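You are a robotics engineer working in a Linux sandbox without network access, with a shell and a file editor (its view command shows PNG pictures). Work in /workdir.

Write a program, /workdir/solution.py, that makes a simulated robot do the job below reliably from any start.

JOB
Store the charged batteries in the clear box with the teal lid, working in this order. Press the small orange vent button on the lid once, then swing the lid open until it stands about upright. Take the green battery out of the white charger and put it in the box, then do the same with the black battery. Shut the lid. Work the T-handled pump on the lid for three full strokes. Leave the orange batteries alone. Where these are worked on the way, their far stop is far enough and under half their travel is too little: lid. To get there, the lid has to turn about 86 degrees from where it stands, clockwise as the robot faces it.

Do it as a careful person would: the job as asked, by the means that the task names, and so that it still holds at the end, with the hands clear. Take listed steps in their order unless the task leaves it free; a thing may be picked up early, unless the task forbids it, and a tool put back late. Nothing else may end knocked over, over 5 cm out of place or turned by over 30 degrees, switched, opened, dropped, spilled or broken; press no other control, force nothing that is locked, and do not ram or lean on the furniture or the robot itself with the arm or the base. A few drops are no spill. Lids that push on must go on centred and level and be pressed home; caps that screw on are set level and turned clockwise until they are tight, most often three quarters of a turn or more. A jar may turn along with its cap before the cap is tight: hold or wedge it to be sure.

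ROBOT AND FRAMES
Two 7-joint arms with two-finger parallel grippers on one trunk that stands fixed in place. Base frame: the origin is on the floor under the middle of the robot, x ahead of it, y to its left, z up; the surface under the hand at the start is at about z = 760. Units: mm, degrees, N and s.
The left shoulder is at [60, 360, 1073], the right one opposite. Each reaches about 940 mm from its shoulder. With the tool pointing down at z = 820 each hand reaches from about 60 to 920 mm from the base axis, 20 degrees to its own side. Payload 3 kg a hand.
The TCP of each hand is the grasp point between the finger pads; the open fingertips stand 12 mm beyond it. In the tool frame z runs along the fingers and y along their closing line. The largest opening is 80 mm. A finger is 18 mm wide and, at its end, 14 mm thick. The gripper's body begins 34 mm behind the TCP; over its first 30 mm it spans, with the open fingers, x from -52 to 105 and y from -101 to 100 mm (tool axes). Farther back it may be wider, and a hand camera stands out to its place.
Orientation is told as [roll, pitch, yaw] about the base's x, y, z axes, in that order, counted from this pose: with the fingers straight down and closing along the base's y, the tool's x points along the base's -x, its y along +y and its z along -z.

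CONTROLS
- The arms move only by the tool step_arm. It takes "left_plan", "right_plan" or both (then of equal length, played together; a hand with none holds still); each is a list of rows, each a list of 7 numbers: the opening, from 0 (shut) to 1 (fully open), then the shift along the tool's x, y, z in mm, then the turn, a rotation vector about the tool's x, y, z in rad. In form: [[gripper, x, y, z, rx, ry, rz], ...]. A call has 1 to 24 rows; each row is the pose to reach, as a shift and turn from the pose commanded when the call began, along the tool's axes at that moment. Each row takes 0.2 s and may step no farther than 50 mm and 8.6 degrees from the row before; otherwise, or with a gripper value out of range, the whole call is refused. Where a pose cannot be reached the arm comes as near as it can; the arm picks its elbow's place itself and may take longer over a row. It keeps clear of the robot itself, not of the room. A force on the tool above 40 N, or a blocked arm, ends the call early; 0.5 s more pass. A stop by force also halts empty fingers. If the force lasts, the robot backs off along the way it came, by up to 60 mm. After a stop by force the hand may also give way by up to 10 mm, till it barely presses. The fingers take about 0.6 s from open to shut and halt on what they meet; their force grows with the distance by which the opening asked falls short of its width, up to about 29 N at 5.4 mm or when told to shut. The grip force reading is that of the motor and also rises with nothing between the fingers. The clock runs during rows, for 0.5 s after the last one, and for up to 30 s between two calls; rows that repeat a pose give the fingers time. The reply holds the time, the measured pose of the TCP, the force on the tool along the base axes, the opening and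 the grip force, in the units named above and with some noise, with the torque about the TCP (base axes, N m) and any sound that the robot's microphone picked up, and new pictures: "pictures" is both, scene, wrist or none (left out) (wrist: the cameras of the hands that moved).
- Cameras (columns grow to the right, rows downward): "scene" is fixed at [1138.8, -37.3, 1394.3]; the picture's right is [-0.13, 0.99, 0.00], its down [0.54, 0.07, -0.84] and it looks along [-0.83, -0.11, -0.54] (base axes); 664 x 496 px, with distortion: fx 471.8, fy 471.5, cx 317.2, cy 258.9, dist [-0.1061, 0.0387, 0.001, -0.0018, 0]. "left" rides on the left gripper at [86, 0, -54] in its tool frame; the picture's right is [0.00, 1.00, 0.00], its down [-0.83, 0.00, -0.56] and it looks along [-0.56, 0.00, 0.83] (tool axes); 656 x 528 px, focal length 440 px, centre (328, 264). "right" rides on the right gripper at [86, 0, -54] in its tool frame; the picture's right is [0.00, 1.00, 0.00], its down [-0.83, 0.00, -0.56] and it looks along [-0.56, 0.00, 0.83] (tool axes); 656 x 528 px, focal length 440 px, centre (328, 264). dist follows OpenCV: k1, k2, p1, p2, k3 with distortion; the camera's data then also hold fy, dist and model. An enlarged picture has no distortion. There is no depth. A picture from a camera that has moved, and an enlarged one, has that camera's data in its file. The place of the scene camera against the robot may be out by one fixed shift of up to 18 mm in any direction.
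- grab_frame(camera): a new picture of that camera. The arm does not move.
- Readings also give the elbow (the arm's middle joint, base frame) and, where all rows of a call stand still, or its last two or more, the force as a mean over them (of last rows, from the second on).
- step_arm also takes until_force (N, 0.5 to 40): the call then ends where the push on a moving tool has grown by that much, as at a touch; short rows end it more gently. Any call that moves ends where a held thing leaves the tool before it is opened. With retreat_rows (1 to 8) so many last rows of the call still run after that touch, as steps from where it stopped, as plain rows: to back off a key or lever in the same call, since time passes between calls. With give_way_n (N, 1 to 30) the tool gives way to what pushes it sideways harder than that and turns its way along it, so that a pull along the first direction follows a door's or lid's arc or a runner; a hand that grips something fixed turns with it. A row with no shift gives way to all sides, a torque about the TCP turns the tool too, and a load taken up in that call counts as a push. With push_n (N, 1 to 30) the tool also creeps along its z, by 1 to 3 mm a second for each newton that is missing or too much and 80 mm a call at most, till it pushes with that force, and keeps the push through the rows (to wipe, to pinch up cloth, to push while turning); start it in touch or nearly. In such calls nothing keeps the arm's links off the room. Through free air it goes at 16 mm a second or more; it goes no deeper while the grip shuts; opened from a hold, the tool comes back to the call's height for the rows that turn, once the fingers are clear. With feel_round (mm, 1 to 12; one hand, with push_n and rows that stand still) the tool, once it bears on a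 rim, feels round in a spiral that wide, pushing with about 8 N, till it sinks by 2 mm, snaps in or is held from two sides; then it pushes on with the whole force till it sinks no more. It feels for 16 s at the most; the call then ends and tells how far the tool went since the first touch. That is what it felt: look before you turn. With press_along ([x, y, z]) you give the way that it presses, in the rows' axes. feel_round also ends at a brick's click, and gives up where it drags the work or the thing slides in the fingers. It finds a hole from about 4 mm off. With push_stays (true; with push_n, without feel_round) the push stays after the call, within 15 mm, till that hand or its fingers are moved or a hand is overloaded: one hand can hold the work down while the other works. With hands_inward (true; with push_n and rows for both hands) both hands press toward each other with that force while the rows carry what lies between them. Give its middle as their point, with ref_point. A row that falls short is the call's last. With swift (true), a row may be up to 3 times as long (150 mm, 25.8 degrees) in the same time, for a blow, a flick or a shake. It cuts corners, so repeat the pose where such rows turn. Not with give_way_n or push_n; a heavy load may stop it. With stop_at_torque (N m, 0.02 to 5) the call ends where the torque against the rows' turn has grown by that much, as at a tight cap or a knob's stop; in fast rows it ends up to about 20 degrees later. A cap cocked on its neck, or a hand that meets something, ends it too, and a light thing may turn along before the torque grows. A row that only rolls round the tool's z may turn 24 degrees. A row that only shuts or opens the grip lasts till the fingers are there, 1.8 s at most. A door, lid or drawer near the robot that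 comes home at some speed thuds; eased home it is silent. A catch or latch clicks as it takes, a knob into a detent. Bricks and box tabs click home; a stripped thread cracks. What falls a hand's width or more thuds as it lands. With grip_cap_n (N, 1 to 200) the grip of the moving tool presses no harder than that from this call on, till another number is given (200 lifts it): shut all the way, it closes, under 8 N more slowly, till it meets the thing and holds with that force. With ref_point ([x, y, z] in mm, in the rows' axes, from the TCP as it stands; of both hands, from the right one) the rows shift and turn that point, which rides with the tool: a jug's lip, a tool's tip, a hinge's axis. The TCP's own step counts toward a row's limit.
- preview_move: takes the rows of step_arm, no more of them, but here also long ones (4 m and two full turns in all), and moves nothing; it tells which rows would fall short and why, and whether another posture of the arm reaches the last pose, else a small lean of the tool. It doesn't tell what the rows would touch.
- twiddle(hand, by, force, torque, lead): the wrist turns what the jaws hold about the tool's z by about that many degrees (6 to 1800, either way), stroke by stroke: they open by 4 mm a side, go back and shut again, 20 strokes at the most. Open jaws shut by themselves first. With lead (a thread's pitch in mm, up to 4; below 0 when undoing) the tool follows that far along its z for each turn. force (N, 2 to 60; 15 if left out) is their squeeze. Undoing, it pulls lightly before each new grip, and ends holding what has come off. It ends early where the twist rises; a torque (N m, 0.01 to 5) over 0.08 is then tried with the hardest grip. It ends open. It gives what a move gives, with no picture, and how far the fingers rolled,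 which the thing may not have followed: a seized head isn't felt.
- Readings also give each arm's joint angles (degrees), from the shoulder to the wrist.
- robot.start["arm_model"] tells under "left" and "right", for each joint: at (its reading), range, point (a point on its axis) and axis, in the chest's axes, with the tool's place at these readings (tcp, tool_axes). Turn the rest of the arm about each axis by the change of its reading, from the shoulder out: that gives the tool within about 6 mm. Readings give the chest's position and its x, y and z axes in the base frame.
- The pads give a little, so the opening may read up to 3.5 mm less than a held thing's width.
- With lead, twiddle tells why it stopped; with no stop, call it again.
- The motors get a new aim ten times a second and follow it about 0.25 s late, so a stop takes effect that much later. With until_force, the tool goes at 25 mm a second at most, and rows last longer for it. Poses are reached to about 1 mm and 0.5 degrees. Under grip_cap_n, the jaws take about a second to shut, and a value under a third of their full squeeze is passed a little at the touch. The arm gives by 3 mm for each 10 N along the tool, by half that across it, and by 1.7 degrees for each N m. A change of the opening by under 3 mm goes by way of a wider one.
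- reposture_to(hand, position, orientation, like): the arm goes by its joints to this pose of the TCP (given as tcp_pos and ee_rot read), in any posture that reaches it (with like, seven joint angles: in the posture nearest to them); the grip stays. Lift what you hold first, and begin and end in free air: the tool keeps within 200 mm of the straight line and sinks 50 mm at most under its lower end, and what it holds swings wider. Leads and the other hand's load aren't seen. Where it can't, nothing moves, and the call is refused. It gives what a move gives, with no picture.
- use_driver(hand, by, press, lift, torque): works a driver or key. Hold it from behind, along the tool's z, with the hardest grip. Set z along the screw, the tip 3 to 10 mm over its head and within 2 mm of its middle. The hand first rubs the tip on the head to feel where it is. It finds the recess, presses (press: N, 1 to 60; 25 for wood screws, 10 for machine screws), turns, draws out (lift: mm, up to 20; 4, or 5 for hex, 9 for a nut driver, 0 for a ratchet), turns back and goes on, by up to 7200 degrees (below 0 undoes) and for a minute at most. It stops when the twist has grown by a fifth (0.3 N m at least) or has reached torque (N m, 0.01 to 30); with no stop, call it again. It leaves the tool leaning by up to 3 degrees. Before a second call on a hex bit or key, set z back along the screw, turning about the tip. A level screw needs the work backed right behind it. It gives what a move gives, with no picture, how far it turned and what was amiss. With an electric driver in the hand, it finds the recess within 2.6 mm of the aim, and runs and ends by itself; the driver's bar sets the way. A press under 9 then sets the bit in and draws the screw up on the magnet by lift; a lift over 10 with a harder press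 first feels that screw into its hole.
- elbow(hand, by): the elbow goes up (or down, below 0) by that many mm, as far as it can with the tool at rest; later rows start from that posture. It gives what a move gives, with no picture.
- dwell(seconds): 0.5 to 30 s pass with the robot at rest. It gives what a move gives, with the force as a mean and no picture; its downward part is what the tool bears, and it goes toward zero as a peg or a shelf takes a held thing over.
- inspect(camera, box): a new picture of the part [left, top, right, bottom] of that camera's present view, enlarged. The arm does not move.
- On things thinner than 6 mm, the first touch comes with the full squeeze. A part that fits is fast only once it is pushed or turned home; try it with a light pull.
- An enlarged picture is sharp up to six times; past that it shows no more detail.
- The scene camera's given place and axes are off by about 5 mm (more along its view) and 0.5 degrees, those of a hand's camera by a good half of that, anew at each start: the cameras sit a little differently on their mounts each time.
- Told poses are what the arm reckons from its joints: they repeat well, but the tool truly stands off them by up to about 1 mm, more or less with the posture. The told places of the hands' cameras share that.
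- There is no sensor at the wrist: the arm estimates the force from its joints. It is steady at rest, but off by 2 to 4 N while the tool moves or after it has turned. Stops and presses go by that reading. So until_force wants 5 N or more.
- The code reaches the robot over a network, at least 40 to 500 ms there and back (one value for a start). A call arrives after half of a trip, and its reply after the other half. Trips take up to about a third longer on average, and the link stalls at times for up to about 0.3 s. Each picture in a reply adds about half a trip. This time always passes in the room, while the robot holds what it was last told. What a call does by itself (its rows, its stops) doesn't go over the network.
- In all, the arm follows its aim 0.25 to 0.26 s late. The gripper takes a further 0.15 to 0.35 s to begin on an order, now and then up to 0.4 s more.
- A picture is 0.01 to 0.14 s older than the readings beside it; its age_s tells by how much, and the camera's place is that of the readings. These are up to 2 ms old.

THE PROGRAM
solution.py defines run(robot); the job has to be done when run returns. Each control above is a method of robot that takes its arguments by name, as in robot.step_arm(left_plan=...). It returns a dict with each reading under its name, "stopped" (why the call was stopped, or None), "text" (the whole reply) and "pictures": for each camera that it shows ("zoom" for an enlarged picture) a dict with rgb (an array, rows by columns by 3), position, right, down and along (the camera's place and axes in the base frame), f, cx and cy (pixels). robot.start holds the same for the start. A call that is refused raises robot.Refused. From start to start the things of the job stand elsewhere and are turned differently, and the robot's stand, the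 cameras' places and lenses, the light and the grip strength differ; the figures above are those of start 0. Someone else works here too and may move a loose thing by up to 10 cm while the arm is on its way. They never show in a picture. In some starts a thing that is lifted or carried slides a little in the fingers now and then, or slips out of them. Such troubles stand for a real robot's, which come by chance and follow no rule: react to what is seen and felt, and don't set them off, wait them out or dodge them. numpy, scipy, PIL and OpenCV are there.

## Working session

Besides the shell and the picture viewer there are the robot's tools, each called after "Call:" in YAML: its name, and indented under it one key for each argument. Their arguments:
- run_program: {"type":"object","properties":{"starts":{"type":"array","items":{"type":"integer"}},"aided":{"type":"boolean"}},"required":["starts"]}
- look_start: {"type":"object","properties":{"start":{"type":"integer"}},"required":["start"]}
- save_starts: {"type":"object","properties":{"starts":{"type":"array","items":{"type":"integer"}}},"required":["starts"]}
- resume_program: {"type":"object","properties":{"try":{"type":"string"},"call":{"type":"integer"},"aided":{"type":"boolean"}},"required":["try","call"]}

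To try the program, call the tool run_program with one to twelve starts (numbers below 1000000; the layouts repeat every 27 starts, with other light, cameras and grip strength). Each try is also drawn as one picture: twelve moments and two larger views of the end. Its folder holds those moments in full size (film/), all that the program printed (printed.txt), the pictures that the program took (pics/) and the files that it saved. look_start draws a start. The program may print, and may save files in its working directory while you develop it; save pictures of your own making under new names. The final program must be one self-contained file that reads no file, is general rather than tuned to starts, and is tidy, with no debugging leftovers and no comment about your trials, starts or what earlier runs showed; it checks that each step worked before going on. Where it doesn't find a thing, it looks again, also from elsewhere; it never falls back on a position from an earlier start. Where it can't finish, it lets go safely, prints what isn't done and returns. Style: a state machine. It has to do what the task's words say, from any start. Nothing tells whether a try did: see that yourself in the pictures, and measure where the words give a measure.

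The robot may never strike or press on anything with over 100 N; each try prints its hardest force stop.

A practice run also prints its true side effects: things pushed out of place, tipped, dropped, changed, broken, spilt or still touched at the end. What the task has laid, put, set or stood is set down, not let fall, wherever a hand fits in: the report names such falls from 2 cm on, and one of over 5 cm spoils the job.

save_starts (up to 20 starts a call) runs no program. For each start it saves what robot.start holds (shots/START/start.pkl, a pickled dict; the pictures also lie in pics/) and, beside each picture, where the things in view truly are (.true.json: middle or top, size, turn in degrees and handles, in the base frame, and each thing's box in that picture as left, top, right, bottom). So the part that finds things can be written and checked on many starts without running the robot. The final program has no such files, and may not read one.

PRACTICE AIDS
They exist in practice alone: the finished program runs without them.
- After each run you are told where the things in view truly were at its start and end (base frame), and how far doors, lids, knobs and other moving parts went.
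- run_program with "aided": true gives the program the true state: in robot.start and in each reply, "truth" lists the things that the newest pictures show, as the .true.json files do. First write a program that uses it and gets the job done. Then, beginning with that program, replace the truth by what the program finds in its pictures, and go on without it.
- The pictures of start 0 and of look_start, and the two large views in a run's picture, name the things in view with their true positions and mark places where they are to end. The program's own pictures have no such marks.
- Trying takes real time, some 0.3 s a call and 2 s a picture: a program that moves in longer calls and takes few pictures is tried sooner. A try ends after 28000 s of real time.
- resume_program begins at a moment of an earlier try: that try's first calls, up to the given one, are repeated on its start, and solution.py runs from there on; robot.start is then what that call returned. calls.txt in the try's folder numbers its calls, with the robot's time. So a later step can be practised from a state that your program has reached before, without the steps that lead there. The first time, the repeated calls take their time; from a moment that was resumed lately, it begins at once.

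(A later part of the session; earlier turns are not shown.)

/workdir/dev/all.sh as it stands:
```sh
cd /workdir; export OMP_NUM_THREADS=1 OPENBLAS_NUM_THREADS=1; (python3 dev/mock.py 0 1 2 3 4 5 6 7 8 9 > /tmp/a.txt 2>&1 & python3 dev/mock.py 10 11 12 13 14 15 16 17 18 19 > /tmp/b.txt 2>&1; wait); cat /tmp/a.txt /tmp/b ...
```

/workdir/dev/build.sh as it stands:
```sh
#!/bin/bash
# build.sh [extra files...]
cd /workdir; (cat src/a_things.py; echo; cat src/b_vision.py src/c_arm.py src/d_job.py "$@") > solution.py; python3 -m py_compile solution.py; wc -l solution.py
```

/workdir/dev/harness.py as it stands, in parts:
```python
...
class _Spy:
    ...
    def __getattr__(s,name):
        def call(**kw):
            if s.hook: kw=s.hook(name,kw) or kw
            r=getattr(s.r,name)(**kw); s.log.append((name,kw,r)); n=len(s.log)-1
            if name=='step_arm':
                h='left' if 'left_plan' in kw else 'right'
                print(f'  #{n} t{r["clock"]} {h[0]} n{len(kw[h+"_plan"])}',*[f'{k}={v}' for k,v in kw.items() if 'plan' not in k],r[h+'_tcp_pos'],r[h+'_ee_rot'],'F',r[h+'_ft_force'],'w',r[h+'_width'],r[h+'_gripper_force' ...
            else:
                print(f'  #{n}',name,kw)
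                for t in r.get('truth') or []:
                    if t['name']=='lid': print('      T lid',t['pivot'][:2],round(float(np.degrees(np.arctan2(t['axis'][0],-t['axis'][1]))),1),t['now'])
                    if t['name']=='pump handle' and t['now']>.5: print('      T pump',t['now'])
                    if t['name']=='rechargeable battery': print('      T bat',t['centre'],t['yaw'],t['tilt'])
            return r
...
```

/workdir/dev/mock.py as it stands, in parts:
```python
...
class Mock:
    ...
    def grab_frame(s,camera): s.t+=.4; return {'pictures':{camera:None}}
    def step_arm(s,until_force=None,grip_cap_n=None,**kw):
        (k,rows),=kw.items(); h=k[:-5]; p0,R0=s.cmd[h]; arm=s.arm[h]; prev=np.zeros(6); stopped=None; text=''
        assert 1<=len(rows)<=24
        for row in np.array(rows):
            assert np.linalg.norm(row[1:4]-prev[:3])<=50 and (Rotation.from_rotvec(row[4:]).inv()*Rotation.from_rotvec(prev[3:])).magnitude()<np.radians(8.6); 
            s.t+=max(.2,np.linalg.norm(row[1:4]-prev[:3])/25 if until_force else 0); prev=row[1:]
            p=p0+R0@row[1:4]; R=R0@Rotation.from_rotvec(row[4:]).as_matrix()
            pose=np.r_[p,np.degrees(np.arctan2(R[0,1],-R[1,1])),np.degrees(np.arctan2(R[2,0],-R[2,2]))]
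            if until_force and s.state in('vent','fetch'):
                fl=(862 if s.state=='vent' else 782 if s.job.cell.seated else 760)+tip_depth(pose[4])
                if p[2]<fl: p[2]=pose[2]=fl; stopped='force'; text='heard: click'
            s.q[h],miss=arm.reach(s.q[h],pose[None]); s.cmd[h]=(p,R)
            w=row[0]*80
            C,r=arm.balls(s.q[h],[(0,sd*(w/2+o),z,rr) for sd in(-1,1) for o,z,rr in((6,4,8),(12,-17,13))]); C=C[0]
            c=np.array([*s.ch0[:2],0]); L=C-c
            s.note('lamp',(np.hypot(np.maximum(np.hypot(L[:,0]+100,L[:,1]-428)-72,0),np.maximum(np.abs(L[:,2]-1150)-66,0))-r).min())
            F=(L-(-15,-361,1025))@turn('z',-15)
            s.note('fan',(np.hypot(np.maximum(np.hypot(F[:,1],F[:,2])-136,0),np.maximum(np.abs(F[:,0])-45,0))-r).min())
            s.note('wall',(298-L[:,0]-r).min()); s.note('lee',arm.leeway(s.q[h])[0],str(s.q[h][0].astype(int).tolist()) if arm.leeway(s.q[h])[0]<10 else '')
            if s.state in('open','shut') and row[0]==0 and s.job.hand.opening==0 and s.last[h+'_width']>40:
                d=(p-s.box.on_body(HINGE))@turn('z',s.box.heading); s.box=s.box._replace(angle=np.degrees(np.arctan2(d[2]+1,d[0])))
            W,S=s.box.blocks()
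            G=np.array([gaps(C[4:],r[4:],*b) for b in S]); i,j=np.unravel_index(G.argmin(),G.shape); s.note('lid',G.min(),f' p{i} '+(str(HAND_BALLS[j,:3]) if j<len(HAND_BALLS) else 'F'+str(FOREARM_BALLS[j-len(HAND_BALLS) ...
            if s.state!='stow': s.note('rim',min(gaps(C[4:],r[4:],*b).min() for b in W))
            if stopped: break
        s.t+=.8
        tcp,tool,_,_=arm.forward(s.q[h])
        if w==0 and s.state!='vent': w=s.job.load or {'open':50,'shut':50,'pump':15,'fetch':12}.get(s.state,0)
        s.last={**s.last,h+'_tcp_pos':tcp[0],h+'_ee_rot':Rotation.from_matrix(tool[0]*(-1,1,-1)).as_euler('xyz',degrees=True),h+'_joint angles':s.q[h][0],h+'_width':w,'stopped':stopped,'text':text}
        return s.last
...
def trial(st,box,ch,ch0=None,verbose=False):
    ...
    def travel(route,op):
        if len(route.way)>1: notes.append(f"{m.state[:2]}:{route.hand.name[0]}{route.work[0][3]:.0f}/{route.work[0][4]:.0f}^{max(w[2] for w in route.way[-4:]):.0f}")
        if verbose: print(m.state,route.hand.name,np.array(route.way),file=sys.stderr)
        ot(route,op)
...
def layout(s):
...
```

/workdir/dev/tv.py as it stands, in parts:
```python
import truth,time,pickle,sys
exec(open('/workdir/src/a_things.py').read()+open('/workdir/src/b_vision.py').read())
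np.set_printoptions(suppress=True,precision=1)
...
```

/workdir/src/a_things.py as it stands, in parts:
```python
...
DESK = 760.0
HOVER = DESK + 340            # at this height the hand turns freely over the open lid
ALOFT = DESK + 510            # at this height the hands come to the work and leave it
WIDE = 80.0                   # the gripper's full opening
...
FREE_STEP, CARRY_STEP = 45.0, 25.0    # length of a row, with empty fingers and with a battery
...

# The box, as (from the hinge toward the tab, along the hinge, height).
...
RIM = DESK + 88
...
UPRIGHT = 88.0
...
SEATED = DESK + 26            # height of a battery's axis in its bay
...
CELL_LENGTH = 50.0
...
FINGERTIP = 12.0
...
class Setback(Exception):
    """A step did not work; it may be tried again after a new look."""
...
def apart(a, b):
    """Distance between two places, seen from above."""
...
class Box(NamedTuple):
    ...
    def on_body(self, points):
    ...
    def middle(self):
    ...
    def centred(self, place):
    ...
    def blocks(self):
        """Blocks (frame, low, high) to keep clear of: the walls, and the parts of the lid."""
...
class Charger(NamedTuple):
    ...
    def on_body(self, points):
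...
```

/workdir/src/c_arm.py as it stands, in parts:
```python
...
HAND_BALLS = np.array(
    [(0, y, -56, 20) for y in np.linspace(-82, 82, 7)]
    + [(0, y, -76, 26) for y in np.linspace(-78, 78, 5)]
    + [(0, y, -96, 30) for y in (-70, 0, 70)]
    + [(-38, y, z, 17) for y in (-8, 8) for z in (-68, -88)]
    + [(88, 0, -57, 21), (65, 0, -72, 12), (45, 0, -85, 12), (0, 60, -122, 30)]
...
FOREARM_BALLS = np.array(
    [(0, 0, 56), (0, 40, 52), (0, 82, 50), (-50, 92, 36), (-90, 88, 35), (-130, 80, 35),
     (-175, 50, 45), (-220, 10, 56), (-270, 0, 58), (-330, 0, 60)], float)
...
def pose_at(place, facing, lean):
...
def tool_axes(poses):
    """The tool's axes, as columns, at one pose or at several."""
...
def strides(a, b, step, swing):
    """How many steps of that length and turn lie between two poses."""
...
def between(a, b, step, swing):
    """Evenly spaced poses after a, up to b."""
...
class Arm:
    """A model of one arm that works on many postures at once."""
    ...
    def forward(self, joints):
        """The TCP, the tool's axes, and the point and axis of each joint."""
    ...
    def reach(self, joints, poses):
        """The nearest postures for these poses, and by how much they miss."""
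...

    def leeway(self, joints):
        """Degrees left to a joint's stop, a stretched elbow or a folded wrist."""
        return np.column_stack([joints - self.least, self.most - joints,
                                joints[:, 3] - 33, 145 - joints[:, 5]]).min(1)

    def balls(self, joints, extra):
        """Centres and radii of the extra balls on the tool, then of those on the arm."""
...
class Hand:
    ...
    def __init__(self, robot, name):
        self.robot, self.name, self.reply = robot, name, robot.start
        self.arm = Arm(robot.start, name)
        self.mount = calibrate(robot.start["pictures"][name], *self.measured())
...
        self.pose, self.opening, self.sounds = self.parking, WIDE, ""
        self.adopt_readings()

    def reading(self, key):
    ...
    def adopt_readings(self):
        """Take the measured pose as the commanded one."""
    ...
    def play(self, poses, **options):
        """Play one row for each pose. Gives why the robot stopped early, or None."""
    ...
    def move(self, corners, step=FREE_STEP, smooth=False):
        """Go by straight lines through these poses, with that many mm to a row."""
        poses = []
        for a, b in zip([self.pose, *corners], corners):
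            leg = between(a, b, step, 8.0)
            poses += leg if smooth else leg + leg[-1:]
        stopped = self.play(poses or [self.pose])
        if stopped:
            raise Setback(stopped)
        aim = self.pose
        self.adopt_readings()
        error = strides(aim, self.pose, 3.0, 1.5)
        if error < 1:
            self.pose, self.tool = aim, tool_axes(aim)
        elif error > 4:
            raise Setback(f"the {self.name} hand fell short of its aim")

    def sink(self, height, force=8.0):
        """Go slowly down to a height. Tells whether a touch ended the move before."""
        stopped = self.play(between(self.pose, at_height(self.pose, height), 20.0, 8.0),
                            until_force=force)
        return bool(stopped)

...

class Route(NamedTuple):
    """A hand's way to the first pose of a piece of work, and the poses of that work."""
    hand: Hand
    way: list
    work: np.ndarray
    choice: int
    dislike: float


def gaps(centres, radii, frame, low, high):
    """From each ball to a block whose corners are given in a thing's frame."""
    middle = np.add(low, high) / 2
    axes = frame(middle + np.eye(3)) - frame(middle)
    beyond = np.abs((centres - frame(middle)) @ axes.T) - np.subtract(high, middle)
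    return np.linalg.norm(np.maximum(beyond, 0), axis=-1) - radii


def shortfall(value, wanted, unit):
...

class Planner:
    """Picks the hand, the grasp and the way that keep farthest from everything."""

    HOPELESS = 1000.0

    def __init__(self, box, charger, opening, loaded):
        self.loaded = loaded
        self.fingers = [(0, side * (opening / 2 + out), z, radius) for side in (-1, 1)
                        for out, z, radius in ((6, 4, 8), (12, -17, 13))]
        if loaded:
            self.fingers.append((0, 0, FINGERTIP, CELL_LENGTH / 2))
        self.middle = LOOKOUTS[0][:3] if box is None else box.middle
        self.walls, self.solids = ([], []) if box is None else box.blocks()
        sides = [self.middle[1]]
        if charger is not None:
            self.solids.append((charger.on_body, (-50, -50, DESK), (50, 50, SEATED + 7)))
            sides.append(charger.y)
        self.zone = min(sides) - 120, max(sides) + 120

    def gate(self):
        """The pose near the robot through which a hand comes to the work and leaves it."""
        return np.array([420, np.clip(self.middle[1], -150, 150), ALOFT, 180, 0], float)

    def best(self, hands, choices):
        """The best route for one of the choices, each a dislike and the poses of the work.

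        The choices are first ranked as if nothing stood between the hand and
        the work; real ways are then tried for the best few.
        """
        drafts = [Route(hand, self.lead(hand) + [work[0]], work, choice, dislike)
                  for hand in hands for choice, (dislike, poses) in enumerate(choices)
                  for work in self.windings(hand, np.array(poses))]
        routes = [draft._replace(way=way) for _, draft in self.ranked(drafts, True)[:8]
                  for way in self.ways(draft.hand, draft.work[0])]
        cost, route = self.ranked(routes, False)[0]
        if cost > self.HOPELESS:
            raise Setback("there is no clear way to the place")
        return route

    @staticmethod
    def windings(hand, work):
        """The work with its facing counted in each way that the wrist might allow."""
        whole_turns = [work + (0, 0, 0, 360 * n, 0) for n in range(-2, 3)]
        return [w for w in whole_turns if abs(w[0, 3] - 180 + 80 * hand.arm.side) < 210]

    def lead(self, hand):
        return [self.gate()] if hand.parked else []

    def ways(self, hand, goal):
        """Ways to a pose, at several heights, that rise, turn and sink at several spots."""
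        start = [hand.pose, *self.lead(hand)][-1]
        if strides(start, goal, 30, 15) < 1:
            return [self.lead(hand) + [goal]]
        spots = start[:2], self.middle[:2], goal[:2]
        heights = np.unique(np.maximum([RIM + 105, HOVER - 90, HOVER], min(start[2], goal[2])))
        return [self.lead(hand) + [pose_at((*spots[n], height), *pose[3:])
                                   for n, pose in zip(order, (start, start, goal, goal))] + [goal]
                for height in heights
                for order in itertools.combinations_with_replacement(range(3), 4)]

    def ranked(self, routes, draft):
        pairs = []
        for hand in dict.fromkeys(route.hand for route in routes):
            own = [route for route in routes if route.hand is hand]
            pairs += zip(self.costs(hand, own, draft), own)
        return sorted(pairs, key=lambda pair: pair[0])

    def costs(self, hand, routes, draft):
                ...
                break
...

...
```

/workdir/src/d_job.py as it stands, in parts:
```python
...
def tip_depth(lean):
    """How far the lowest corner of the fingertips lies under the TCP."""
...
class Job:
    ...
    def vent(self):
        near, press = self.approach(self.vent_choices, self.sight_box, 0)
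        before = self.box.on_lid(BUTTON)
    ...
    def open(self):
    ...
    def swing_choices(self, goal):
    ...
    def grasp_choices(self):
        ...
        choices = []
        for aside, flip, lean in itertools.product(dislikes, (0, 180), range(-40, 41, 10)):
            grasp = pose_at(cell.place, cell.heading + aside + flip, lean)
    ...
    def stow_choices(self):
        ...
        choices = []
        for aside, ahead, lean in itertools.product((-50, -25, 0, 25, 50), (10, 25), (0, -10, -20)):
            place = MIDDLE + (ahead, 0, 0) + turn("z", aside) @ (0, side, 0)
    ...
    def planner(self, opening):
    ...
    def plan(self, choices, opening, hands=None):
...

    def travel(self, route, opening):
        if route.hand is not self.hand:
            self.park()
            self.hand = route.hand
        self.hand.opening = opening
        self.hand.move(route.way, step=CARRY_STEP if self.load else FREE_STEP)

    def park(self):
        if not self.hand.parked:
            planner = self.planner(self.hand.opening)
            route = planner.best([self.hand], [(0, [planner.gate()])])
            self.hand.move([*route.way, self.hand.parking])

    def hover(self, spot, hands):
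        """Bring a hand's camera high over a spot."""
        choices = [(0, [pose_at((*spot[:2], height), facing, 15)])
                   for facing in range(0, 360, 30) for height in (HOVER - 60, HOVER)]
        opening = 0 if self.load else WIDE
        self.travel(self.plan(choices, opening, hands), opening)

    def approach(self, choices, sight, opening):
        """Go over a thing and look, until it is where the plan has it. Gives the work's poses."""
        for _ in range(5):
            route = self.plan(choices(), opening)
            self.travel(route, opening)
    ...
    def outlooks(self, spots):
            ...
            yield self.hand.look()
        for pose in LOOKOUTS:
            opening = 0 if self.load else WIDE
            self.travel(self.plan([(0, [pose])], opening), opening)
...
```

View /workdir/shots/1/pics/000_scene.png

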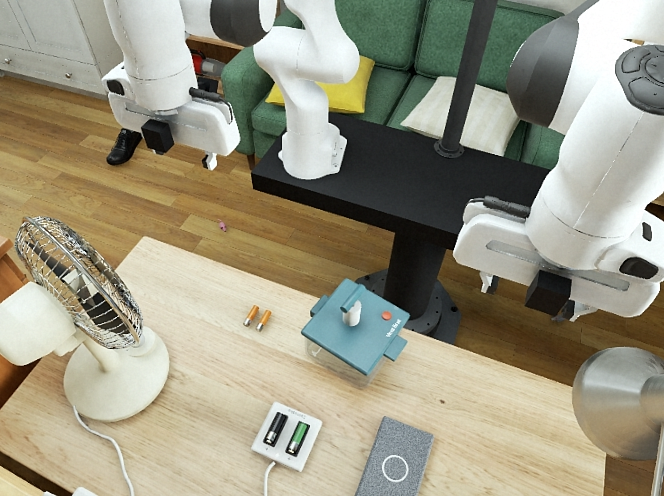

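```bash
cd /workdir; cat > dev/study.py <<'E'
import sys; sys.path.insert(0,'/workdir/dev')
import mock; from mock import *
st=layout(0)[0]; arms={h:Arm(st,h) for h in('left','right')}
def posture(arm,pose,sw):
    q=np.array([[0,-20,0,110,0,90,0.]])
    a=np.array([480,360*arm.side,1250,180,0.])
    for p in between(a,pose,20,8): q,m=arm.reach(q,p[None])
    def ang(q):
        _,_,P,A=arm.forward(q); return np.degrees(np.arcsin(A[0,3,2]))*-arm.side
    for _ in range(300):
        e=sw-ang(q)
        if abs(e)<.7: break
        tcp,tool,P,A=arm.forward(q); n=np.linalg.svd(np.concatenate([np.cross(A,tcp[:,None]-P),300*A],2)[0])[0][:,-1]
        n*=np.sign((ang(q+n)-ang(q))*e); q,m=arm.reach(q+1.5*n,pose[None])
    return q[0]
SW=(0,-30,-15,15,30,45)
G={h:[posture(a,np.array([420,0,1270,180,0.]),s) for s in SW] for h,a in arms.items()}
for h in G:
    for s,q in zip(SW,G[h]): print(h,s,q,arms[h].forward(q[None])[2][0,3])
def study(B,C,y):
    W,S=B._replace(angle=88).blocks(); out=[]
    for h,arm in arms.items():
        O=np.array(list(itertools.product(range(len(SW)),(180,0 if h=='left' else 360),(0,-8,8),range(-40,41,5))))
        q=np.array(G[h])[O[:,0]]; g=np.array([pose_at(C.on_body((0,y,782+tip_depth(l))),f+a,l) for _,f,a,l in O]); a0=np.array([420,0,1270,180,0.]); n=g+(0,0,100,0,0); lee=np.full(len(O),99.)
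        for t in np.linspace(0,1,24): q,m=arm.reach(q,a0+(n-a0)*t); lee=np.minimum(lee,arm.leeway(q))
        for t in np.linspace(0,1,5): q,m=arm.reach(q,n+(g-n)*t); lee=np.minimum(lee,arm.leeway(q))
        c,r=arm.balls(q,np.zeros((0,4))); d=np.min([gaps(c,r,*b) for b in S+W]+[c[...,2]-r-760],axis=(0,2)); d[(m>3)|(lee<4)]=-99
        out.append(np.c_[O,d,np.full(len(O),arm.side)])
    o=np.vstack(out); k=o[:,2]==0; b=o[k][o[k,4].argmax()]
    return [round(o[k,4].max()) for k in((o[:,0]==0)&(o[:,2]==0),o[:,0]==0,o[:,2]==0,o[:,0]>=0)],(SW[int(b[0])],b[[5,1,3]].astype(int).tolist())
rng=np.random.default_rng(0); R=[]
for s in range(20):
    _,B,C=layout(s)
    for y in(22,-22):
        r=study(B,C,y)
        if r[0][0]<25: print(s,y,r)
    for k in range(6):
        while True:
            d=rng.normal(size=3)*(1,1,0); d*=rng.uniform(30,100)/np.linalg.norm(d); b=B._replace(heading=B.heading+rng.uniform(-15,15)).centred(B.middle+d)
            if apart(b.middle,C)>175: break
        R.append(study(b,C,rng.choice([22,-22]))[0])
R=np.array(R); print([(R<t).sum(0) for t in(-10,0,8,15)],len(R))
E
python3 dev/study.py
```

```text
left 0 [40. -8.  5. 99.  1. 90. 44.] [  83.  332. 1397.]
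left -30 [-44. -33.  65.  97.  30.  98.  21.] [   7.  205. 1356.]
left -15 [-23. -18.  57.  98.  15.  91.  33.] [  39.  275. 1388.]
left 15 [113. -17. -57.  98. -15.  91.  57.] [ 144.  381. 1388.]
left 30 [133. -33. -65.  97. -30.  97.  68.] [ 213.  412. 1357.]
left 45 [149. -54. -61.  94. -49. 110.  81.] [ 295.  415. 1293.]
right 0 [40. -8.  5. 99.  1. 90. 44.] [  83. -332. 1397.]
right -30 [-44. -34.  65.  97.  30.  98.  21.] [   7. -205. 1356.]
right -15 [-22. -17.  57.  98.  14.  91.  34.] [  40. -277. 1388.]
right 15 [113. -17. -57.  98. -15.  91.  57.] [ 144. -381. 1388.]
right 30 [133. -33. -65.  97. -30.  97.  68.] [ 213. -412. 1357.]
right 45 [149. -54. -61.  94. -49. 110.  82.] [ 296. -415. 1292.]
1 -22 ([7, 8, 7, 8], (-30, [-1, 360, 0]))
6 22 ([4, 6, 19, 23], (-15, [-1, 360, 25]))
10 22 ([18, 18, 18, 19], (0, [-1, 360, 0]))
16 22 ([9, 14, 19, 25], (-15, [-1, 180, -25]))
19 22 ([19, 23, 29, 32], (-15, [-1, 360, -10]))
[array([2, 2, 2, 1]), array([4, 4, 3, 2]), array([5, 5, 4, 3]), array([9, 6, 5, 5])] 120
```

```bash
cd /workdir; cat > dev/study2.py <<'E'
exec(open('/workdir/dev/study.py').read().split("SW=(")[0])
SW=(-60,-45,-30,-15,-7,0,7,15,30,45,60)
G={h:[posture(a,np.array([420,0,1270,180,0.]),s) for s in SW] for h,a in arms.items()}
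for s,y in((1,-22),(6,22),(16,22)):
  _,B,C=layout(s); print(s)
  W,S=B._replace(angle=88).blocks()
  for h,arm in arms.items():
    for i,sw in enumerate(SW):
        O=np.array(list(itertools.product((0,),(180,0 if h=='left' else 360),(0,),range(-40,41,2))))
        q=np.array(G[h])[[i]*len(O)]; g=np.array([pose_at(C.on_body((dx,y,782+tip_depth(l))),f+a,l) for dx,f,a,l in O]); a0=np.array([420,0,1270,180,0.]); n=g+(0,0,100,0,0); lee=np.full(len(O),99.)
        for t in np.linspace(0,1,24): q,m=arm.reach(q,a0+(n-a0)*t); lee=np.minimum(lee,arm.leeway(q))
        for t in np.linspace(0,1,5): q,m=arm.reach(q,n+(g-n)*t); lee=np.minimum(lee,arm.leeway(q))
        c,r=arm.balls(q,np.zeros((0,4))); D=np.array([gaps(c,r,*b) for b in S+W]+[c[...,2]-r-760]); d=D.min((0,2)); d[(m>3)|(lee<4)]=-99
        k=d.argmax(); a,j=np.unravel_index(D[:,k].argmin(),D[:,k].shape)
        if d[k]>-5: print('  ',h,sw,O[k],q[k],round(d[k]),a,HAND_BALLS[j] if j<len(HAND_BALLS) else FOREARM_BALLS[j-len(HAND_BALLS)])
E
python3 dev/study2.py
```

```text
1
   left -15 [  0 180   0 -30] [ 21.  81.  34.  41. -66.  47.  61.] -2 0 [   0.    0. -245.   48.]
   left -7 [ 0  0  0 30] [  21.   81.   34.   41.  -66.   47. -119.] -2 0 [   0.    0. -245.   48.]
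   right -60 [  0 360   0   6] [-126.  -79.  118.   65.   68.   64. -184.] 0 0 [-220.   10.   56.]
   right -45 [  0 360   0   2] [-136.  -71.  138.   61.   45.   61. -177.] 9 1 [-175.   50.   45.]
   right -30 [  0 360   0   2] [-143.  -66.  151.   62.   31.   57. -173.] 9 1 [-175.   50.   45.]
   right -15 [  0 180   0   4] [  2.  73.  37.  50. -37.  70.  31.] -3 0 [-90.  88.  35.]
   right -7 [  0 180   0   6] [  9.  72.  22.  45. -20.  71.  25.] -3 1 [-130.   80.   35.]
   right 0 [  0 180   0   2] [22. 65. -4. 56.  5. 61. 17.] 7 1 [-130.   80.   35.]
   right 7 [  0 360   0   2] [  33.   64.  -22.   63.   23.   55. -170.] 10 1 [-175.   50.   45.]
   right 15 [  0 180   0  -2] [ 44.  71. -43.  61.  46.  62.   2.] 9 1 [-175.   50.   45.]
6
   right -15 [  0 360   0  12] [   2.   77.   50.   55.  -64.   59. -131.] 19 0 [-130.   80.   35.]
   right -7 [  0 360   0   4] [  13.   78.   35.   39.  -39.   66. -143.] 16 0 [-130.   80.   35.]
   right 0 [  0 360   0   4] [  22.   74.   10.   41.  -13.   62. -150.] 4 1 [-130.   80.   35.]
16
   left -30 [0 0 0 6] [-142.  -78.  151.   38.   28.   63. -159.] -1 0 [ 0.  0. 56.]
   left 0 [  0 180   0  -6] [28. 75. -2. 39. -1. 60. 28.] -1 0 [ 0. 40. 52.]
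   left 7 [0 0 0 6] [  35.   76.  -18.   39.   17.   61. -157.] 0 0 [ 0.  0. 56.]
   right -15 [  0 180   0 -24] [  6.  67.  32.  68. -62.  40.  60.] 22 0 [   0.    0. -245.   48.]
   right -7 [  0 360   0  22] [   5.   67.   33.   67.  -60.   42. -123.] 16 3 [   0.   60. -122.   30.]
   right 0 [  0 360   0  26] [  21.   61.    7.   72.  -36.   28. -128.] 12 3 [   0.   60. -122.   30.]
   right 7 [  0 360   0  32] [  41.   62.  -19.   78.   -4.   15. -141.] -1 0 [   0.    0. -245.   48.]
```

```bash
cd /workdir; python3 - <<'E'
p='/workdir/src/a_things.py'; s=open(p).read()
s=s.replace("LOOKOUTS = [np.array([380.0, y, ALOFT, 180.0, 10.0]) for y in (0, 180, -180)]\n","GATE = np.array([420.0, 0.0, ALOFT, 180.0, 0.0])   # the pose between parking and the work\n")
open(p,'w').write(s)
p='/workdir/src/c_arm.py'; s=open(p).read()
s=s.replace('''    def leeway(self''','''    def postures(self, pose, sways):
        """Postures for a high pose near the robot, with the elbow swayed to either side."""
        joints = np.array([(20 - sway, -12, sway, 100, 0, 90, 20) for sway in sways], float)
        for _ in range(4):
            joints, _ = self.reach(joints, np.tile(pose, (len(sways), 1)))
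        return joints

    def leeway(self''')
s=s.replace('''        self.parking = np.array([420, 460 * self.arm.side, ALOFT, 180, 0], float)
''','''        self.parking = GATE + (0, 460 * self.arm.side, 0, 0, 0)
''')
s=s.replace('''    def sink(self''','''    def reposture(self, pose, joints):
        """Go by the joints from one high pose to another."""
        self.reply = self.robot.reposture_to(hand=self.name, position=pose[:3].tolist(),
                                             orientation=[0, 0, 0], like=joints.tolist())
        self.pose = pose
        self.settle(self.reply["stopped"])

    def settle(self, stopped):
        """Check that a move got to its end, and keep the commanded pose true."""
        aim = self.pose
        self.adopt_readings()
        error = strides(aim, self.pose, 3.0, 1.5)
        if stopped or error > 4:
            raise Setback(stopped or f"the {self.name} hand fell short of its aim")
        if error < 1:
            self.pose, self.tool = aim, tool_axes(aim)

    def sink(self''')
a=s.index("        stopped = self.play(poses or"); b=s.index("    def reposture(")
s=s[:a]+"        self.settle(self.play(poses or [self.pose]))\n\n"+s[b:]
a=s.index("class Route("); b=s.index("def gaps(")
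s=s[:a]+'''class Route(NamedTuple):
    """How a hand gets to a piece of work, and the poses of that work."""
    hand: Hand
    gated: bool               # whether it begins at the gate, or where the hand is
    joints: np.ndarray        # the posture in which it begins
    way: list
    work: np.ndarray
    choice: int
    dislike: float


'''+s[b:]
a=s.index("class Planner:")
s=s[:a]+'''class Planner:
    """Picks the hand, the grasp and the way that keep farthest from everything."""

    HOPELESS = 1000.0
    DETOUR = 3.0              # what it costs to go by the gate

    def __init__(self, box, charger, opening, loaded):
        self.loaded = loaded
        self.fingers = [(0, side * (opening / 2 + out), z, radius) for side in (-1, 1)
                        for out, z, radius in ((6, 4, 8), (12, -17, 13))]
        if loaded:
            self.fingers.append((0, 0, FINGERTIP, CELL_LENGTH / 2))
        self.middle = GATE[:3] if box is None else box.middle
        self.walls, self.solids = ([], []) if box is None else box.blocks()
        sides = [self.middle[1]]
        if charger is not None:
            self.solids.append((charger.on_body, (-50, -50, DESK), (50, 50, SEATED + 7)))
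            sides.append(charger.y)
        self.zone = min(sides) - 120, max(sides) + 120

    def best(self, hands, choices, sways=(-55, -30, 0, 30, 55)):
        """The best route for one of the choices, each a dislike and the poses of the work.

        The choices are first ranked as if nothing stood between the hand and
        the work; real ways are then tried for the best few.
        """
        starts = [(hand, False, hand.reading("joint angles")) for hand in hands if not hand.parked]
        if sways:
            starts += [(hand, True, joints) for hand in hands
                       for joints in hand.arm.postures(GATE, sways)]
        drafts = [Route(hand, gated, joints, [GATE if gated else hand.pose, work[0]],
                        work, choice, dislike + self.DETOUR * gated)
                  for hand, gated, joints in starts
                  for choice, (dislike, poses) in enumerate(choices)
                  for work in self.windings(hand, np.array(poses))]
        routes = [draft._replace(way=way) for _, draft in self.ranked(drafts, True)[:8]
                  for way in self.ways(*draft.way)]
        cost, route = self.ranked(routes, False)[0]
        if cost > self.HOPELESS:
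            raise Setback("there is no clear way to the place")
        return route

    @staticmethod
    def windings(hand, work):
        """The work with its facing counted in each way that the wrist might allow."""
        whole_turns = [work + (0, 0, 0, 360 * n, 0) for n in range(-2, 3)]
        return [w for w in whole_turns if abs(w[0, 3] - 180 + 80 * hand.arm.side) < 210]

    def ways(self, start, goal):
        """Ways between two poses, at several heights, that rise, turn and sink at several spots."""
        if strides(start, goal, 30, 15) < 1:
            return [[start, goal]]
        spots = start[:2], self.middle[:2], goal[:2]
        heights = np.unique(np.maximum([RIM + 105, HOVER - 90, HOVER], min(start[2], goal[2])))
        return [[start, *(pose_at((*spots[n], height), *pose[3:])
                          for n, pose in zip(order, (start, start, goal, goal))), goal]
                for height in heights
                for order in itertools.combinations_with_replacement(range(3), 4)]

    def ranked(self, routes, draft):
        pairs = []
        for hand in dict.fromkeys(route.hand for route in routes):
            own = [route for route in routes if route.hand is hand]
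            pairs += zip(self.costs(hand.arm, own, draft), own)
        return sorted(pairs, key=lambda pair: pair[0])

    def costs(self, arm, routes, draft):
        """Play the routes on the arm's model, and add up what speaks against each."""
        paths, arrivals = [], np.zeros(len(routes))
        for k, route in enumerate(routes):
            corners = [*route.way, *route.work[1:]]
            legs = [between(a, b, 30, 12) for a, b in zip(corners, corners[1:])]
            paths.append(sum(legs, []))
            arrivals[k] = sum(map(len, legs[:len(route.way) - 1]))
        joints = np.array([route.joints for route in routes])
        costs = np.array([route.dislike for route in routes], float)
        lengths = np.array([len(path) for path in paths])
        for n in range(lengths.max()):
            live = np.flatnonzero((n < lengths) & (costs < self.HOPELESS))
            if not live.size:
                break
            poses = np.array([paths[k][n] for k in live])
            joints[live], miss = arm.reach(joints[live], poses)
            costs[live] += (0.03 + self.loaded * (poses[:, 2] - DESK) / 2000
                            + shortfall(arm.leeway(joints[live]), 14, 8)
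                            + self.HOPELESS * (miss > 3))
            if draft:
                live = live[n >= arrivals[live] - 1]
            if live.size:
                costs[live] += self.crowding(arm, joints[live], n >= arrivals[live])
        return costs

    def crowding(self, arm, joints, working):
        """How much too near to things each posture comes. At work the fingers may touch."""
        centres, radii = arm.balls(joints, self.fingers)
        excused = 1e3 * np.outer(working, np.arange(len(radii)) < len(self.fingers))
        x, y, z = np.moveaxis(centres, -1, 0)
        room = np.min([gaps(centres, radii, *wall) for wall in self.walls]
                      + [gaps(centres, radii, *solid) + excused for solid in self.solids]
                      + [z - radii - DESK + excused], axis=2)
        cost = ((shortfall(room, 35, 25) + shortfall(room, 0, 0.4)).sum(0)
                + shortfall(room[len(self.walls):], 14, 4).sum(0))

        # Tall things may stand beside the work, so the arm keeps over it where it can.
        stray = np.min([np.maximum(self.zone[0] - y, y - self.zone[1]),
                        x - self.middle[0], z - (DESK + 280), ALOFT - 30 - z], axis=0) + radii
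        return cost + shortfall(-stray.max(1), 0, 60)

'''
open(p,'w').write(s)
p='/workdir/src/d_job.py'; s=open(p).read()
a=s.index("    def travel(self"); b=s.index("    def hover(self")
s=s[:a]+'''    def travel(self, route, opening):
        if route.hand is not self.hand:
            self.park()
            self.hand = route.hand
        if route.gated:
            self.withdraw()
            self.hand.reposture(GATE, route.joints)
        self.hand.opening = opening
        self.hand.move(route.way[1:], step=CARRY_STEP if self.load else FREE_STEP)

    def withdraw(self):
        """Bring the hand that is at work up to the gate."""
        hand = self.hand
        if hand.pose[2] < ALOFT - 10:
            choices = [(0, [pose_at(GATE[:3], facing, 0)]) for facing in (hand.pose[3], GATE[3])]
            self.travel(self.planner(hand.opening).best([hand], choices, sways=()), hand.opening)

    def park(self):
        hand = self.hand
        if not hand.parked:
            self.withdraw()
            hand.reposture(hand.parking, hand.arm.postures(hand.parking, [0])[0])

'''+s[b:]
s=s.replace("        for pose in LOOKOUTS:\n","        for y in (0, 180, -180):\n            pose = GATE + (-50, y, 0, 0, 10)\n")
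s=s.replace("def approach(self, choices, sight, opening):","def approach(self, choices, sight, opening, hands=None):").replace("route = self.plan(choices(), opening)","route = self.plan(choices(), opening, hands)")
s=s.replace("        near, press = self.approach(self.vent_choices, self.sight_box, 0)","        opener = self.plan(self.swing_choices(UPRIGHT), WIDE).hand\n        near, press = self.approach(self.vent_choices, self.sight_box, 0, [opener])")
s=s.replace("(10, 25), (0, -10, -20))","(10, 22, 35), (0, -10, -20))")
s=s.replace("        for aside, flip, lean in itertools.product(dislikes, (0, 180), range(-40, 41, 10)):","        leans = range(-32, 33, 4) if cell.seated else range(-45, 46, 15)\n        for aside, flip, lean in itertools.product(dislikes, (0, 180), leans):")
open(p,'w').write(s)
p='/workdir/dev/mock.py'; s=open(p).read()
s=s.replace("    def step_arm(",'''    def reposture_to(s,hand,position,orientation,like):
        h=hand; s.q[h]=np.array([like]); tcp,tool,_,_=s.arm[h].forward(s.q[h]); assert np.linalg.norm(tcp[0]-position)<1,(tcp,position); s.t+=3
        s.cmd[h]=(np.array(position),np.diag([-1.,1,-1]))
        s.last={**s.last,h+'_tcp_pos':tcp[0],h+'_ee_rot':np.zeros(3),h+'_joint angles':s.q[h][0],'stopped':None,'text':''}
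        return s.last
    def step_arm(''')
s=s.replace("if len(route.way)>1: notes.append(f\"{m.state[:2]}:","if route.work[0][2]<1250: notes.append(f\"{m.state[:2]}:{'G%.0f'%route.joints[2] if route.gated else ''}")
open(p,'w').write(s)
E
bash dev/all.sh
```

```text
0 104 t201+8 ve:G61l104/-18^975 op:l104/0^965 fe:G15l0/4^1100 st:l104/0^1010 fe:G-33r360/-20^1100 st:r104/0^1100 sh:r104/0^1100 pu:r194/0^1015
      lamp66(pr) fan101(st) wall166(fe) lee11(fe) lid14(fe p0 F[0. 0.]) rim33(fe) 
1 77 t196+9 ve:G61l107/-18^975 op:l77/0^965 fe:G-34r180/-4^1100 st:r102/-10^1010 fe:r360/0^1010 st:r412/-20^953 sh:G-34l77/0^1091 pu:l167/0^1015
      lamp42(pr) fan88(fe) wall189(st) lee13(st) lid9(fe p1 F[-130.   80.]) rim35(fe) 
2 71 t193+8 ve:G61l101/-18^1100 op:l71/0^965 fe:G-33r180/4^953 st:r406/-20^1010 fe:r360/-4^1010 st:r406/-20^953 sh:G-33l71/0^1091 pu:l161/0^1015
      lamp32(st) fan95(st) wall185(fe) lee23(st) lid16(ve p3 [-38.  -8. -68.]) rim44(sh) 
3 -75 t173+8 ve:G15r285/-18^975 op:r285/-20^965 fe:r180/-20^1010 st:r285/0^953 fe:r180/-16^953 st:r285/0^953 sh:r285/-0^1100 pu:r375/0^1015
      lamp11(pr) fan92(fe) wall194(fe) lee34(fe) lid15(ve p3 [-38.  -8. -68.]) rim45(fe) 
4 -91 t171+8 ve:G15r269/-18^1100 op:r269/0^965 fe:r360/-8^1100 st:r269/-20^953 fe:r360/-4^953 st:r269/-20^953 sh:r269/0^1091 pu:r359/0^1015
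      lamp62(pr) fan93(st) wall182(st) lee17(st) lid15(ve p3 [-38.  -8. -68.]) rim44(sh) 
5 17 t184+8 ve:G-33l17/-18^1010 op:l17/-10^1010 fe:G-34r360/0^1100 st:r377/-20^953 fe:r360/0^1010 st:r377/-20^953 sh:r377/-0^1100 pu:r287/0^1015
      lamp28(pr) fan94(st) wall189(st) lee31(st) lid15(ve p3 [-38.   8. -68.]) rim47(sh) 
6 -15 t167+8 ve:G61r345/-18^1100 op:r345/-10^965 fe:r360/8^953 st:r345/-20^953 fe:r360/0^953 st:r345/-20^953 sh:r345/-0^1100 pu:r435/0^1015
      lamp73(pr) fan96(fe) wall189(fe) lee12(fe) lid13(fe p0 F[-130.   80.]) rim43(fe) 
7 -98 t169+8 ve:G42r262/-18^1100 op:r262/-20^965 fe:r180/-8^1100 st:r262/0^953 fe:r180/-4^953 st:r262/0^953 sh:r262/-0^1100 pu:r352/0^1015
      lamp68(pr) fan93(fe) wall248(st) lee12(fe) lid15(ve p3 [-38.  -8. -68.]) rim49(fe) 
8 10 t181+8 ve:G-13l10/-18^1010 op:l10/-20^1010 fe:l0/0^1100 st:l10/-20^953 fe:l0/0^1010 st:l10/-20^953 sh:G15l10/-0^1091 pu:l100/0^1015
      lamp37(ve) fan100(fe) wall189(fe) lee21(fe) lid15(ve p3 [-38.   8. -68.]) rim49(op) 
9 -27 t180+8 ve:G61r333/-18^1010 op:r333/0^1100 fe:r360/0^1100 st:r333/-20^953 fe:r360/0^1010 st:r333/-20^953 sh:G15r333/-0^1091 pu:r243/0^1015
      lamp58(pr) fan98(st) wall189(fe) lee24(fe) lid15(ve p3 [-38.  -8. -68.]) rim44(op) 
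10 20 t184+9 ve:G-33l20/-18^1010 op:l20/-10^1010 fe:G-13r360/4^1100 st:r380/-20^953 fe:r360/0^1010 st:r380/-20^953 sh:r380/0^1100 pu:r290/0^1015
      lamp125(pr) fan94(st) wall189(st) lee14(fe) lid15(ve p3 [-38.   8. -68.]) rim44(sh) 
11 75 t210+9 ve:G-33l105/-18^1100 op:l75/0^965 fe:l0/12^1100 st:G61l75/0^1100 fe:G-33r180/0^953 st:r410/-20^1100 sh:G61l75/0^1091 pu:l165/0^1015
      lamp18(st) fan94(fe) wall203(fe) lee13(st) lid16(ve p3 [-38.  -8. -68.]) rim44(sh) 
12 21 t170+8 ve:G-13l21/-18^1100 op:l21/-10^1010 fe:l0/0^953 st:l21/-20^953 fe:l0/0^1010 st:l21/-20^953 sh:l21/-0^1100 pu:l111/0^1015
      lamp94(pr) fan100(fe) wall189(fe) lee28(fe) lid12(st p1 F[ 0. 82.]) rim47(op) 
13 -65 t174+8 ve:G42r295/-18^1100 op:r295/-20^965 fe:r180/-8^1100 st:r295/0^953 fe:r180/-8^953 st:r295/0^953 sh:r295/-0^1100 pu:r385/0^1015
      lamp108(op) fan93(st) wall253(st) lee31(fe) lid15(ve p3 [-38.  -8. -68.]) rim49(op) 
14 -17 t183+8 ve:G42r343/-18^1100 op:r343/-10^965 fe:G-34r180/4^953 st:r343/-20^953 fe:r180/0^953 st:r343/-20^953 sh:r343/-0^1100 pu:r253/0^1015
      lamp42(pr) fan94(fe) wall233(st) lee36(op) lid15(ve p3 [-38.  -8. -68.]) rim28(fe) 
15 -89 t169+7 ve:G42r271/-18^975 op:r271/-20^965 fe:r180/-16^1100 st:r271/0^953 fe:r180/-12^953 st:r271/0^953 sh:r271/-0^1100 pu:r181/0^1015
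      lamp151(op) fan92(fe) wall258(st) lee15(fe) lid15(ve p3 [-38.  -8. -68.]) rim40(fe) 
16 -175 t184+7 ve:G-33l185/-18^975 op:l185/-20^965 fe:G42r180/-24^1100 st:r185/0^1100 fe:r180/-20^1100 st:r185/0^1100 sh:r185/-0^1100 pu:r275/0^1015
      lamp129(op) fan92(st) wall269(st) lee23(sh) lid15(ve p3 [-38.   8. -68.]) rim49(op) 
17 -79 t170+8 ve:G15r281/-18^975 op:r281/-20^965 fe:r180/-16^1100 st:r281/0^953 fe:r180/-16^953 st:r281/0^953 sh:r281/-0^1100 pu:r371/0^1015
      lamp88(op) fan92(fe) wall263(fe) lee14(sh) lid15(ve p3 [-38.  -8. -68.]) rim49(op) 
18 82 t198+8 ve:G61l112/-18^975 op:l82/0^965 fe:G-34r180/4^1010 st:r107/-10^1010 fe:r180/8^1100 st:r107/-10^1100 sh:G-33l82/0^1091 pu:l172/0^1015
      lamp52(pr) fan97(st) wall201(st) lee11(st) lid16(ve p3 [-38.  -8. -68.]) rim44(sh) 
19 83 t212+10 ve:G-34l113/-18^1100 op:G-13l83/0^1010 fe:l180/-4^1100 st:l83/0^1010 fe:G-34r180/8^953 st:r418/-20^1010 sh:G-13l83/0^1091 pu:l-7/0^1015
      lamp34(pr) fan94(fe) wall194(st) lee12(fe) lid12(fe p1 F[-175.   50.]) rim44(sh) 
```

```bash
cd /workdir; python3 - <<'E'
p='/workdir/dev/harness.py'; s=open(p).read()
s=s.replace("""            else:
                print(f'  #{n}',name,kw)""","""            elif name=='reposture_to':
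                h=kw['hand']; print(f'  #{n} t{r["clock"]} repo {h[0]}',r[h+'_tcp_pos'],r[h+'_ee_rot'],[int(q) for q in kw['like']],[int(q) for q in r[h+'_joint angles']],*[x[:150] for x in r['text'].split('\\n') if not x.startswith(('left','right','clock','chest'))])
            else:
                print(f'  #{n}',name,kw)""")
open(p,'w').write(s)
E
dev/build.sh dev/harness.py
```

```text
1268 solution.py
```

Call:
run_program:
  starts: [0]
  aided: true

```text
start 0: the program ran to its end; ended at 215 s after 90 calls; force stops 0; side effects: none; picture: runs/006_start0/film.png
truly, at the start (base frame, mm): vent key middle [466.0, -35.0, 862.0], slid to -0.0 (shut 0.0, open 2.0); lid middle [519.0, -62.0, 857.0], turned to -0.0 degrees (shut 0.0, open 90.0); rechargeable battery middle [690.0, -58.0, 786.0], turned -90.0 degrees; vacuum box top [520.0, -65.0, 764.0], turned -166.0 degrees; rechargeable battery middle [690.0, -102.0, 786.0], turned -90.0 degrees; pump handle middle [522.0, -75.0, 932.0], slid to -0.0 (shut 0.0, open 40.0); desk fan vanes middle [675.0, -441.0, 1025.0], turned to 0.0 degrees (shut 0.0, open 180.0); desk fan middle [715.0, -451.0, 959.0], turned -105.0 degrees; desk fan speed dial middle [647.0, -433.0, 807.0], turned to 0.0 degrees (shut 0.0, open 120.0)
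truly, at the end (base frame, mm): vent key middle [470.0, -48.0, 862.0], slid to -0.0 (shut 0.0, open 2.0); lid middle [524.0, -74.0, 857.0], turned to -0.0 degrees (shut 0.0, open 90.0); rechargeable battery middle [509.0, -64.0, 771.0], turned 14.0 degrees; vacuum box top [524.0, -77.0, 764.0], turned -166.0 degrees; rechargeable battery middle [526.0, -51.0, 771.0], turned 16.0 degrees; pump handle middle [527.0, -87.0, 932.0], slid to -0.0 (shut 0.0, open 40.0); desk fan vanes middle [675.0, -441.0, 1025.0], turned to 0.0 degrees (shut 0.0, open 180.0)
truly, parts that move: vent key slides from 0 (shut) to 2 (open) mm: -0 at the start, -0 to 1.5 on the way, -0 at the end; lid turns from 0 (shut) to 90 (open) degrees: -0 at the start, -0 to 83.5 on the way, -0 at the end; pump handle slides from 0 (shut) to 40 (open) mm: -0 at the start, -0 to 39.9 on the way, -0 at the end; desk fan vanes turns from 0 (shut) to 180 (open) degrees: 0 at the start, 0 to 0 on the way, 0 at the end; desk fan speed dial turns from 0 (shut) to 120 (open) degrees: 0 at the start, 0 to 0 on the way, 0 at the end; spring contact slides from 0 (shut) to 2 (open) mm: 1.5 at the start, -0 to 1.6 on the way, -0 at the end
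.3    0. ] top 1015
  #75 t180.1 r n19 [526.4, -86.5, 1014.7] [0.2, -0.2, 14.4] F [2.3, -2.5, -2.8] w 39.8 0.0 [69, 2, -39, 124, 2, 52, 14]
  #76 grab_frame {'camera': 'right'}
      T lid [544.0, -157.0] 103.9 -0.0
      T bat [508.0, -64.0, 771.0] 14.0 0
      T bat [525.0, -50.0, 771.0] 16.0 0
      T bat [490.0, -230.0, 767.0] -90.0 0
      T bat [490.0, -260.0, 767.0] -90.0 0
    sight_box 0.0s [ 546.4 -156.8  104.2   -0. ]
  #77 t181.6 r n2 [527.2, -87.3, 1014.6] [0.2, -0.2, 14.4] F [1.7, -2.5, -1.7] w 39.8 0.1 [69, 3, -39, 124, 2, 53, 14]
  #78 t185.5 r n4 until_force=8.0 [527.9, -86.8, 934.8] [0.2, -0.2, 14.4] F [0.4, -2.0, 1.5] w 39.8 0.1 [72, 13, -42, 128, 13, 42, 6]
  #79 t187.2 r n2 grip_cap_n=200 [527.9, -86.6, 934.9] [0.2, -0.2, 14.4] F [0.1, -0.8, 1.4] w 14.8 28.7 [72, 13, -42, 128, 13, 42, 6]
  #80 t190.2 r n11 [528.0, -87.0, 974.0] [0.1, -0.2, 14.3] F [-0.7, 0.1, -2.2] w 14.8 29.1 [73, 8, -43, 126, 7, 47, 10] heard: thud
  #81 t193.3 r n12 [528.0, -87.0, 935.0] [0.2, -0.2, 14.3] F [-1.4, -0.7, 1.9] w 14.8 29.2 [71, 12, -41, 128, 12, 42, 7]
  #82 t196.4 r n12 [528.0, -87.0, 974.9] [0.2, -0.2, 14.3] F [-0.2, 0.0, -2.5] w 14.8 29.1 [72, 7, -42, 126, 7, 47, 10] heard: thud
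  #83 t199.5 r n12 [527.8, -86.7, 934.8] [0.2, -0.2, 14.3] F [0.5, -0.8, -0.5] w 14.8 29.4 [73, 13, -43, 128, 13, 42, 6]
  #84 t202.7 r n12 [527.9, -87.0, 974.7] [0.2, -0.2, 14.3] F [0.0, 0.5, -2.2] w 14.8 29.4 [74, 8, -44, 126, 7, 47, 10] heard: thud
  #85 t205.8 r n12 [528.0, -86.8, 934.9] [0.1, -0.2, 14.3] F [-1.1, 0.0, 3.8] w 14.8 28.8 [72, 12, -42, 128, 12, 42, 6]
  #86 t207.3 r n2 grip_cap_n=200 [528.0, -86.9, 933.8] [0.1, -0.2, 14.3] F [-0.2, -0.3, 1.1] w 39.8 0.0 [71, 13, -42, 128, 13, 42, 6]
  #87 t208.6 r n3 [527.8, -87.1, 1014.7] [0.2, -0.3, 14.3] F [-0.6, -0.8, 0.1] w 39.8 0.0 [73, 3, -43, 124, 2, 52, 13]
  #88 grab_frame {'camera': 'right'}
      T lid [545.0, -158.0] 103.9 -0.0
      T bat [509.0, -64.0, 771.0] 14.0 0
      T bat [526.0, -51.0, 771.0] 16.0 0
      T bat [490.0, -230.0, 767.0] -90.0 0
      T bat [490.0, -260.0, 767.0] -90.0 0
    sight_box 0.0s [ 546.8 -156.6  104.2   -0.2]
Done: work the pump for three strokes.
STATE finish
    best 0.1s right [ 420.     0.  1270.   194.2    0. ] top 1270
  #89 t211.4 r n8 [418.0, -1.7, 1269.7] [0.2, -0.3, 14.3] F [-0.8, 0.2, 1.3] w 39.8 0.1 [81, -10, -32, 99, -5, 89, 35]
  #90 t214.5 repo r [419.8, -459.9, 1270.0] [0.3, -0.2, 0.1] [8, -33, -16, 120, -9, 92, -5] [7, -33, -16, 120, -8, 92, -6]
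The job is done.
```

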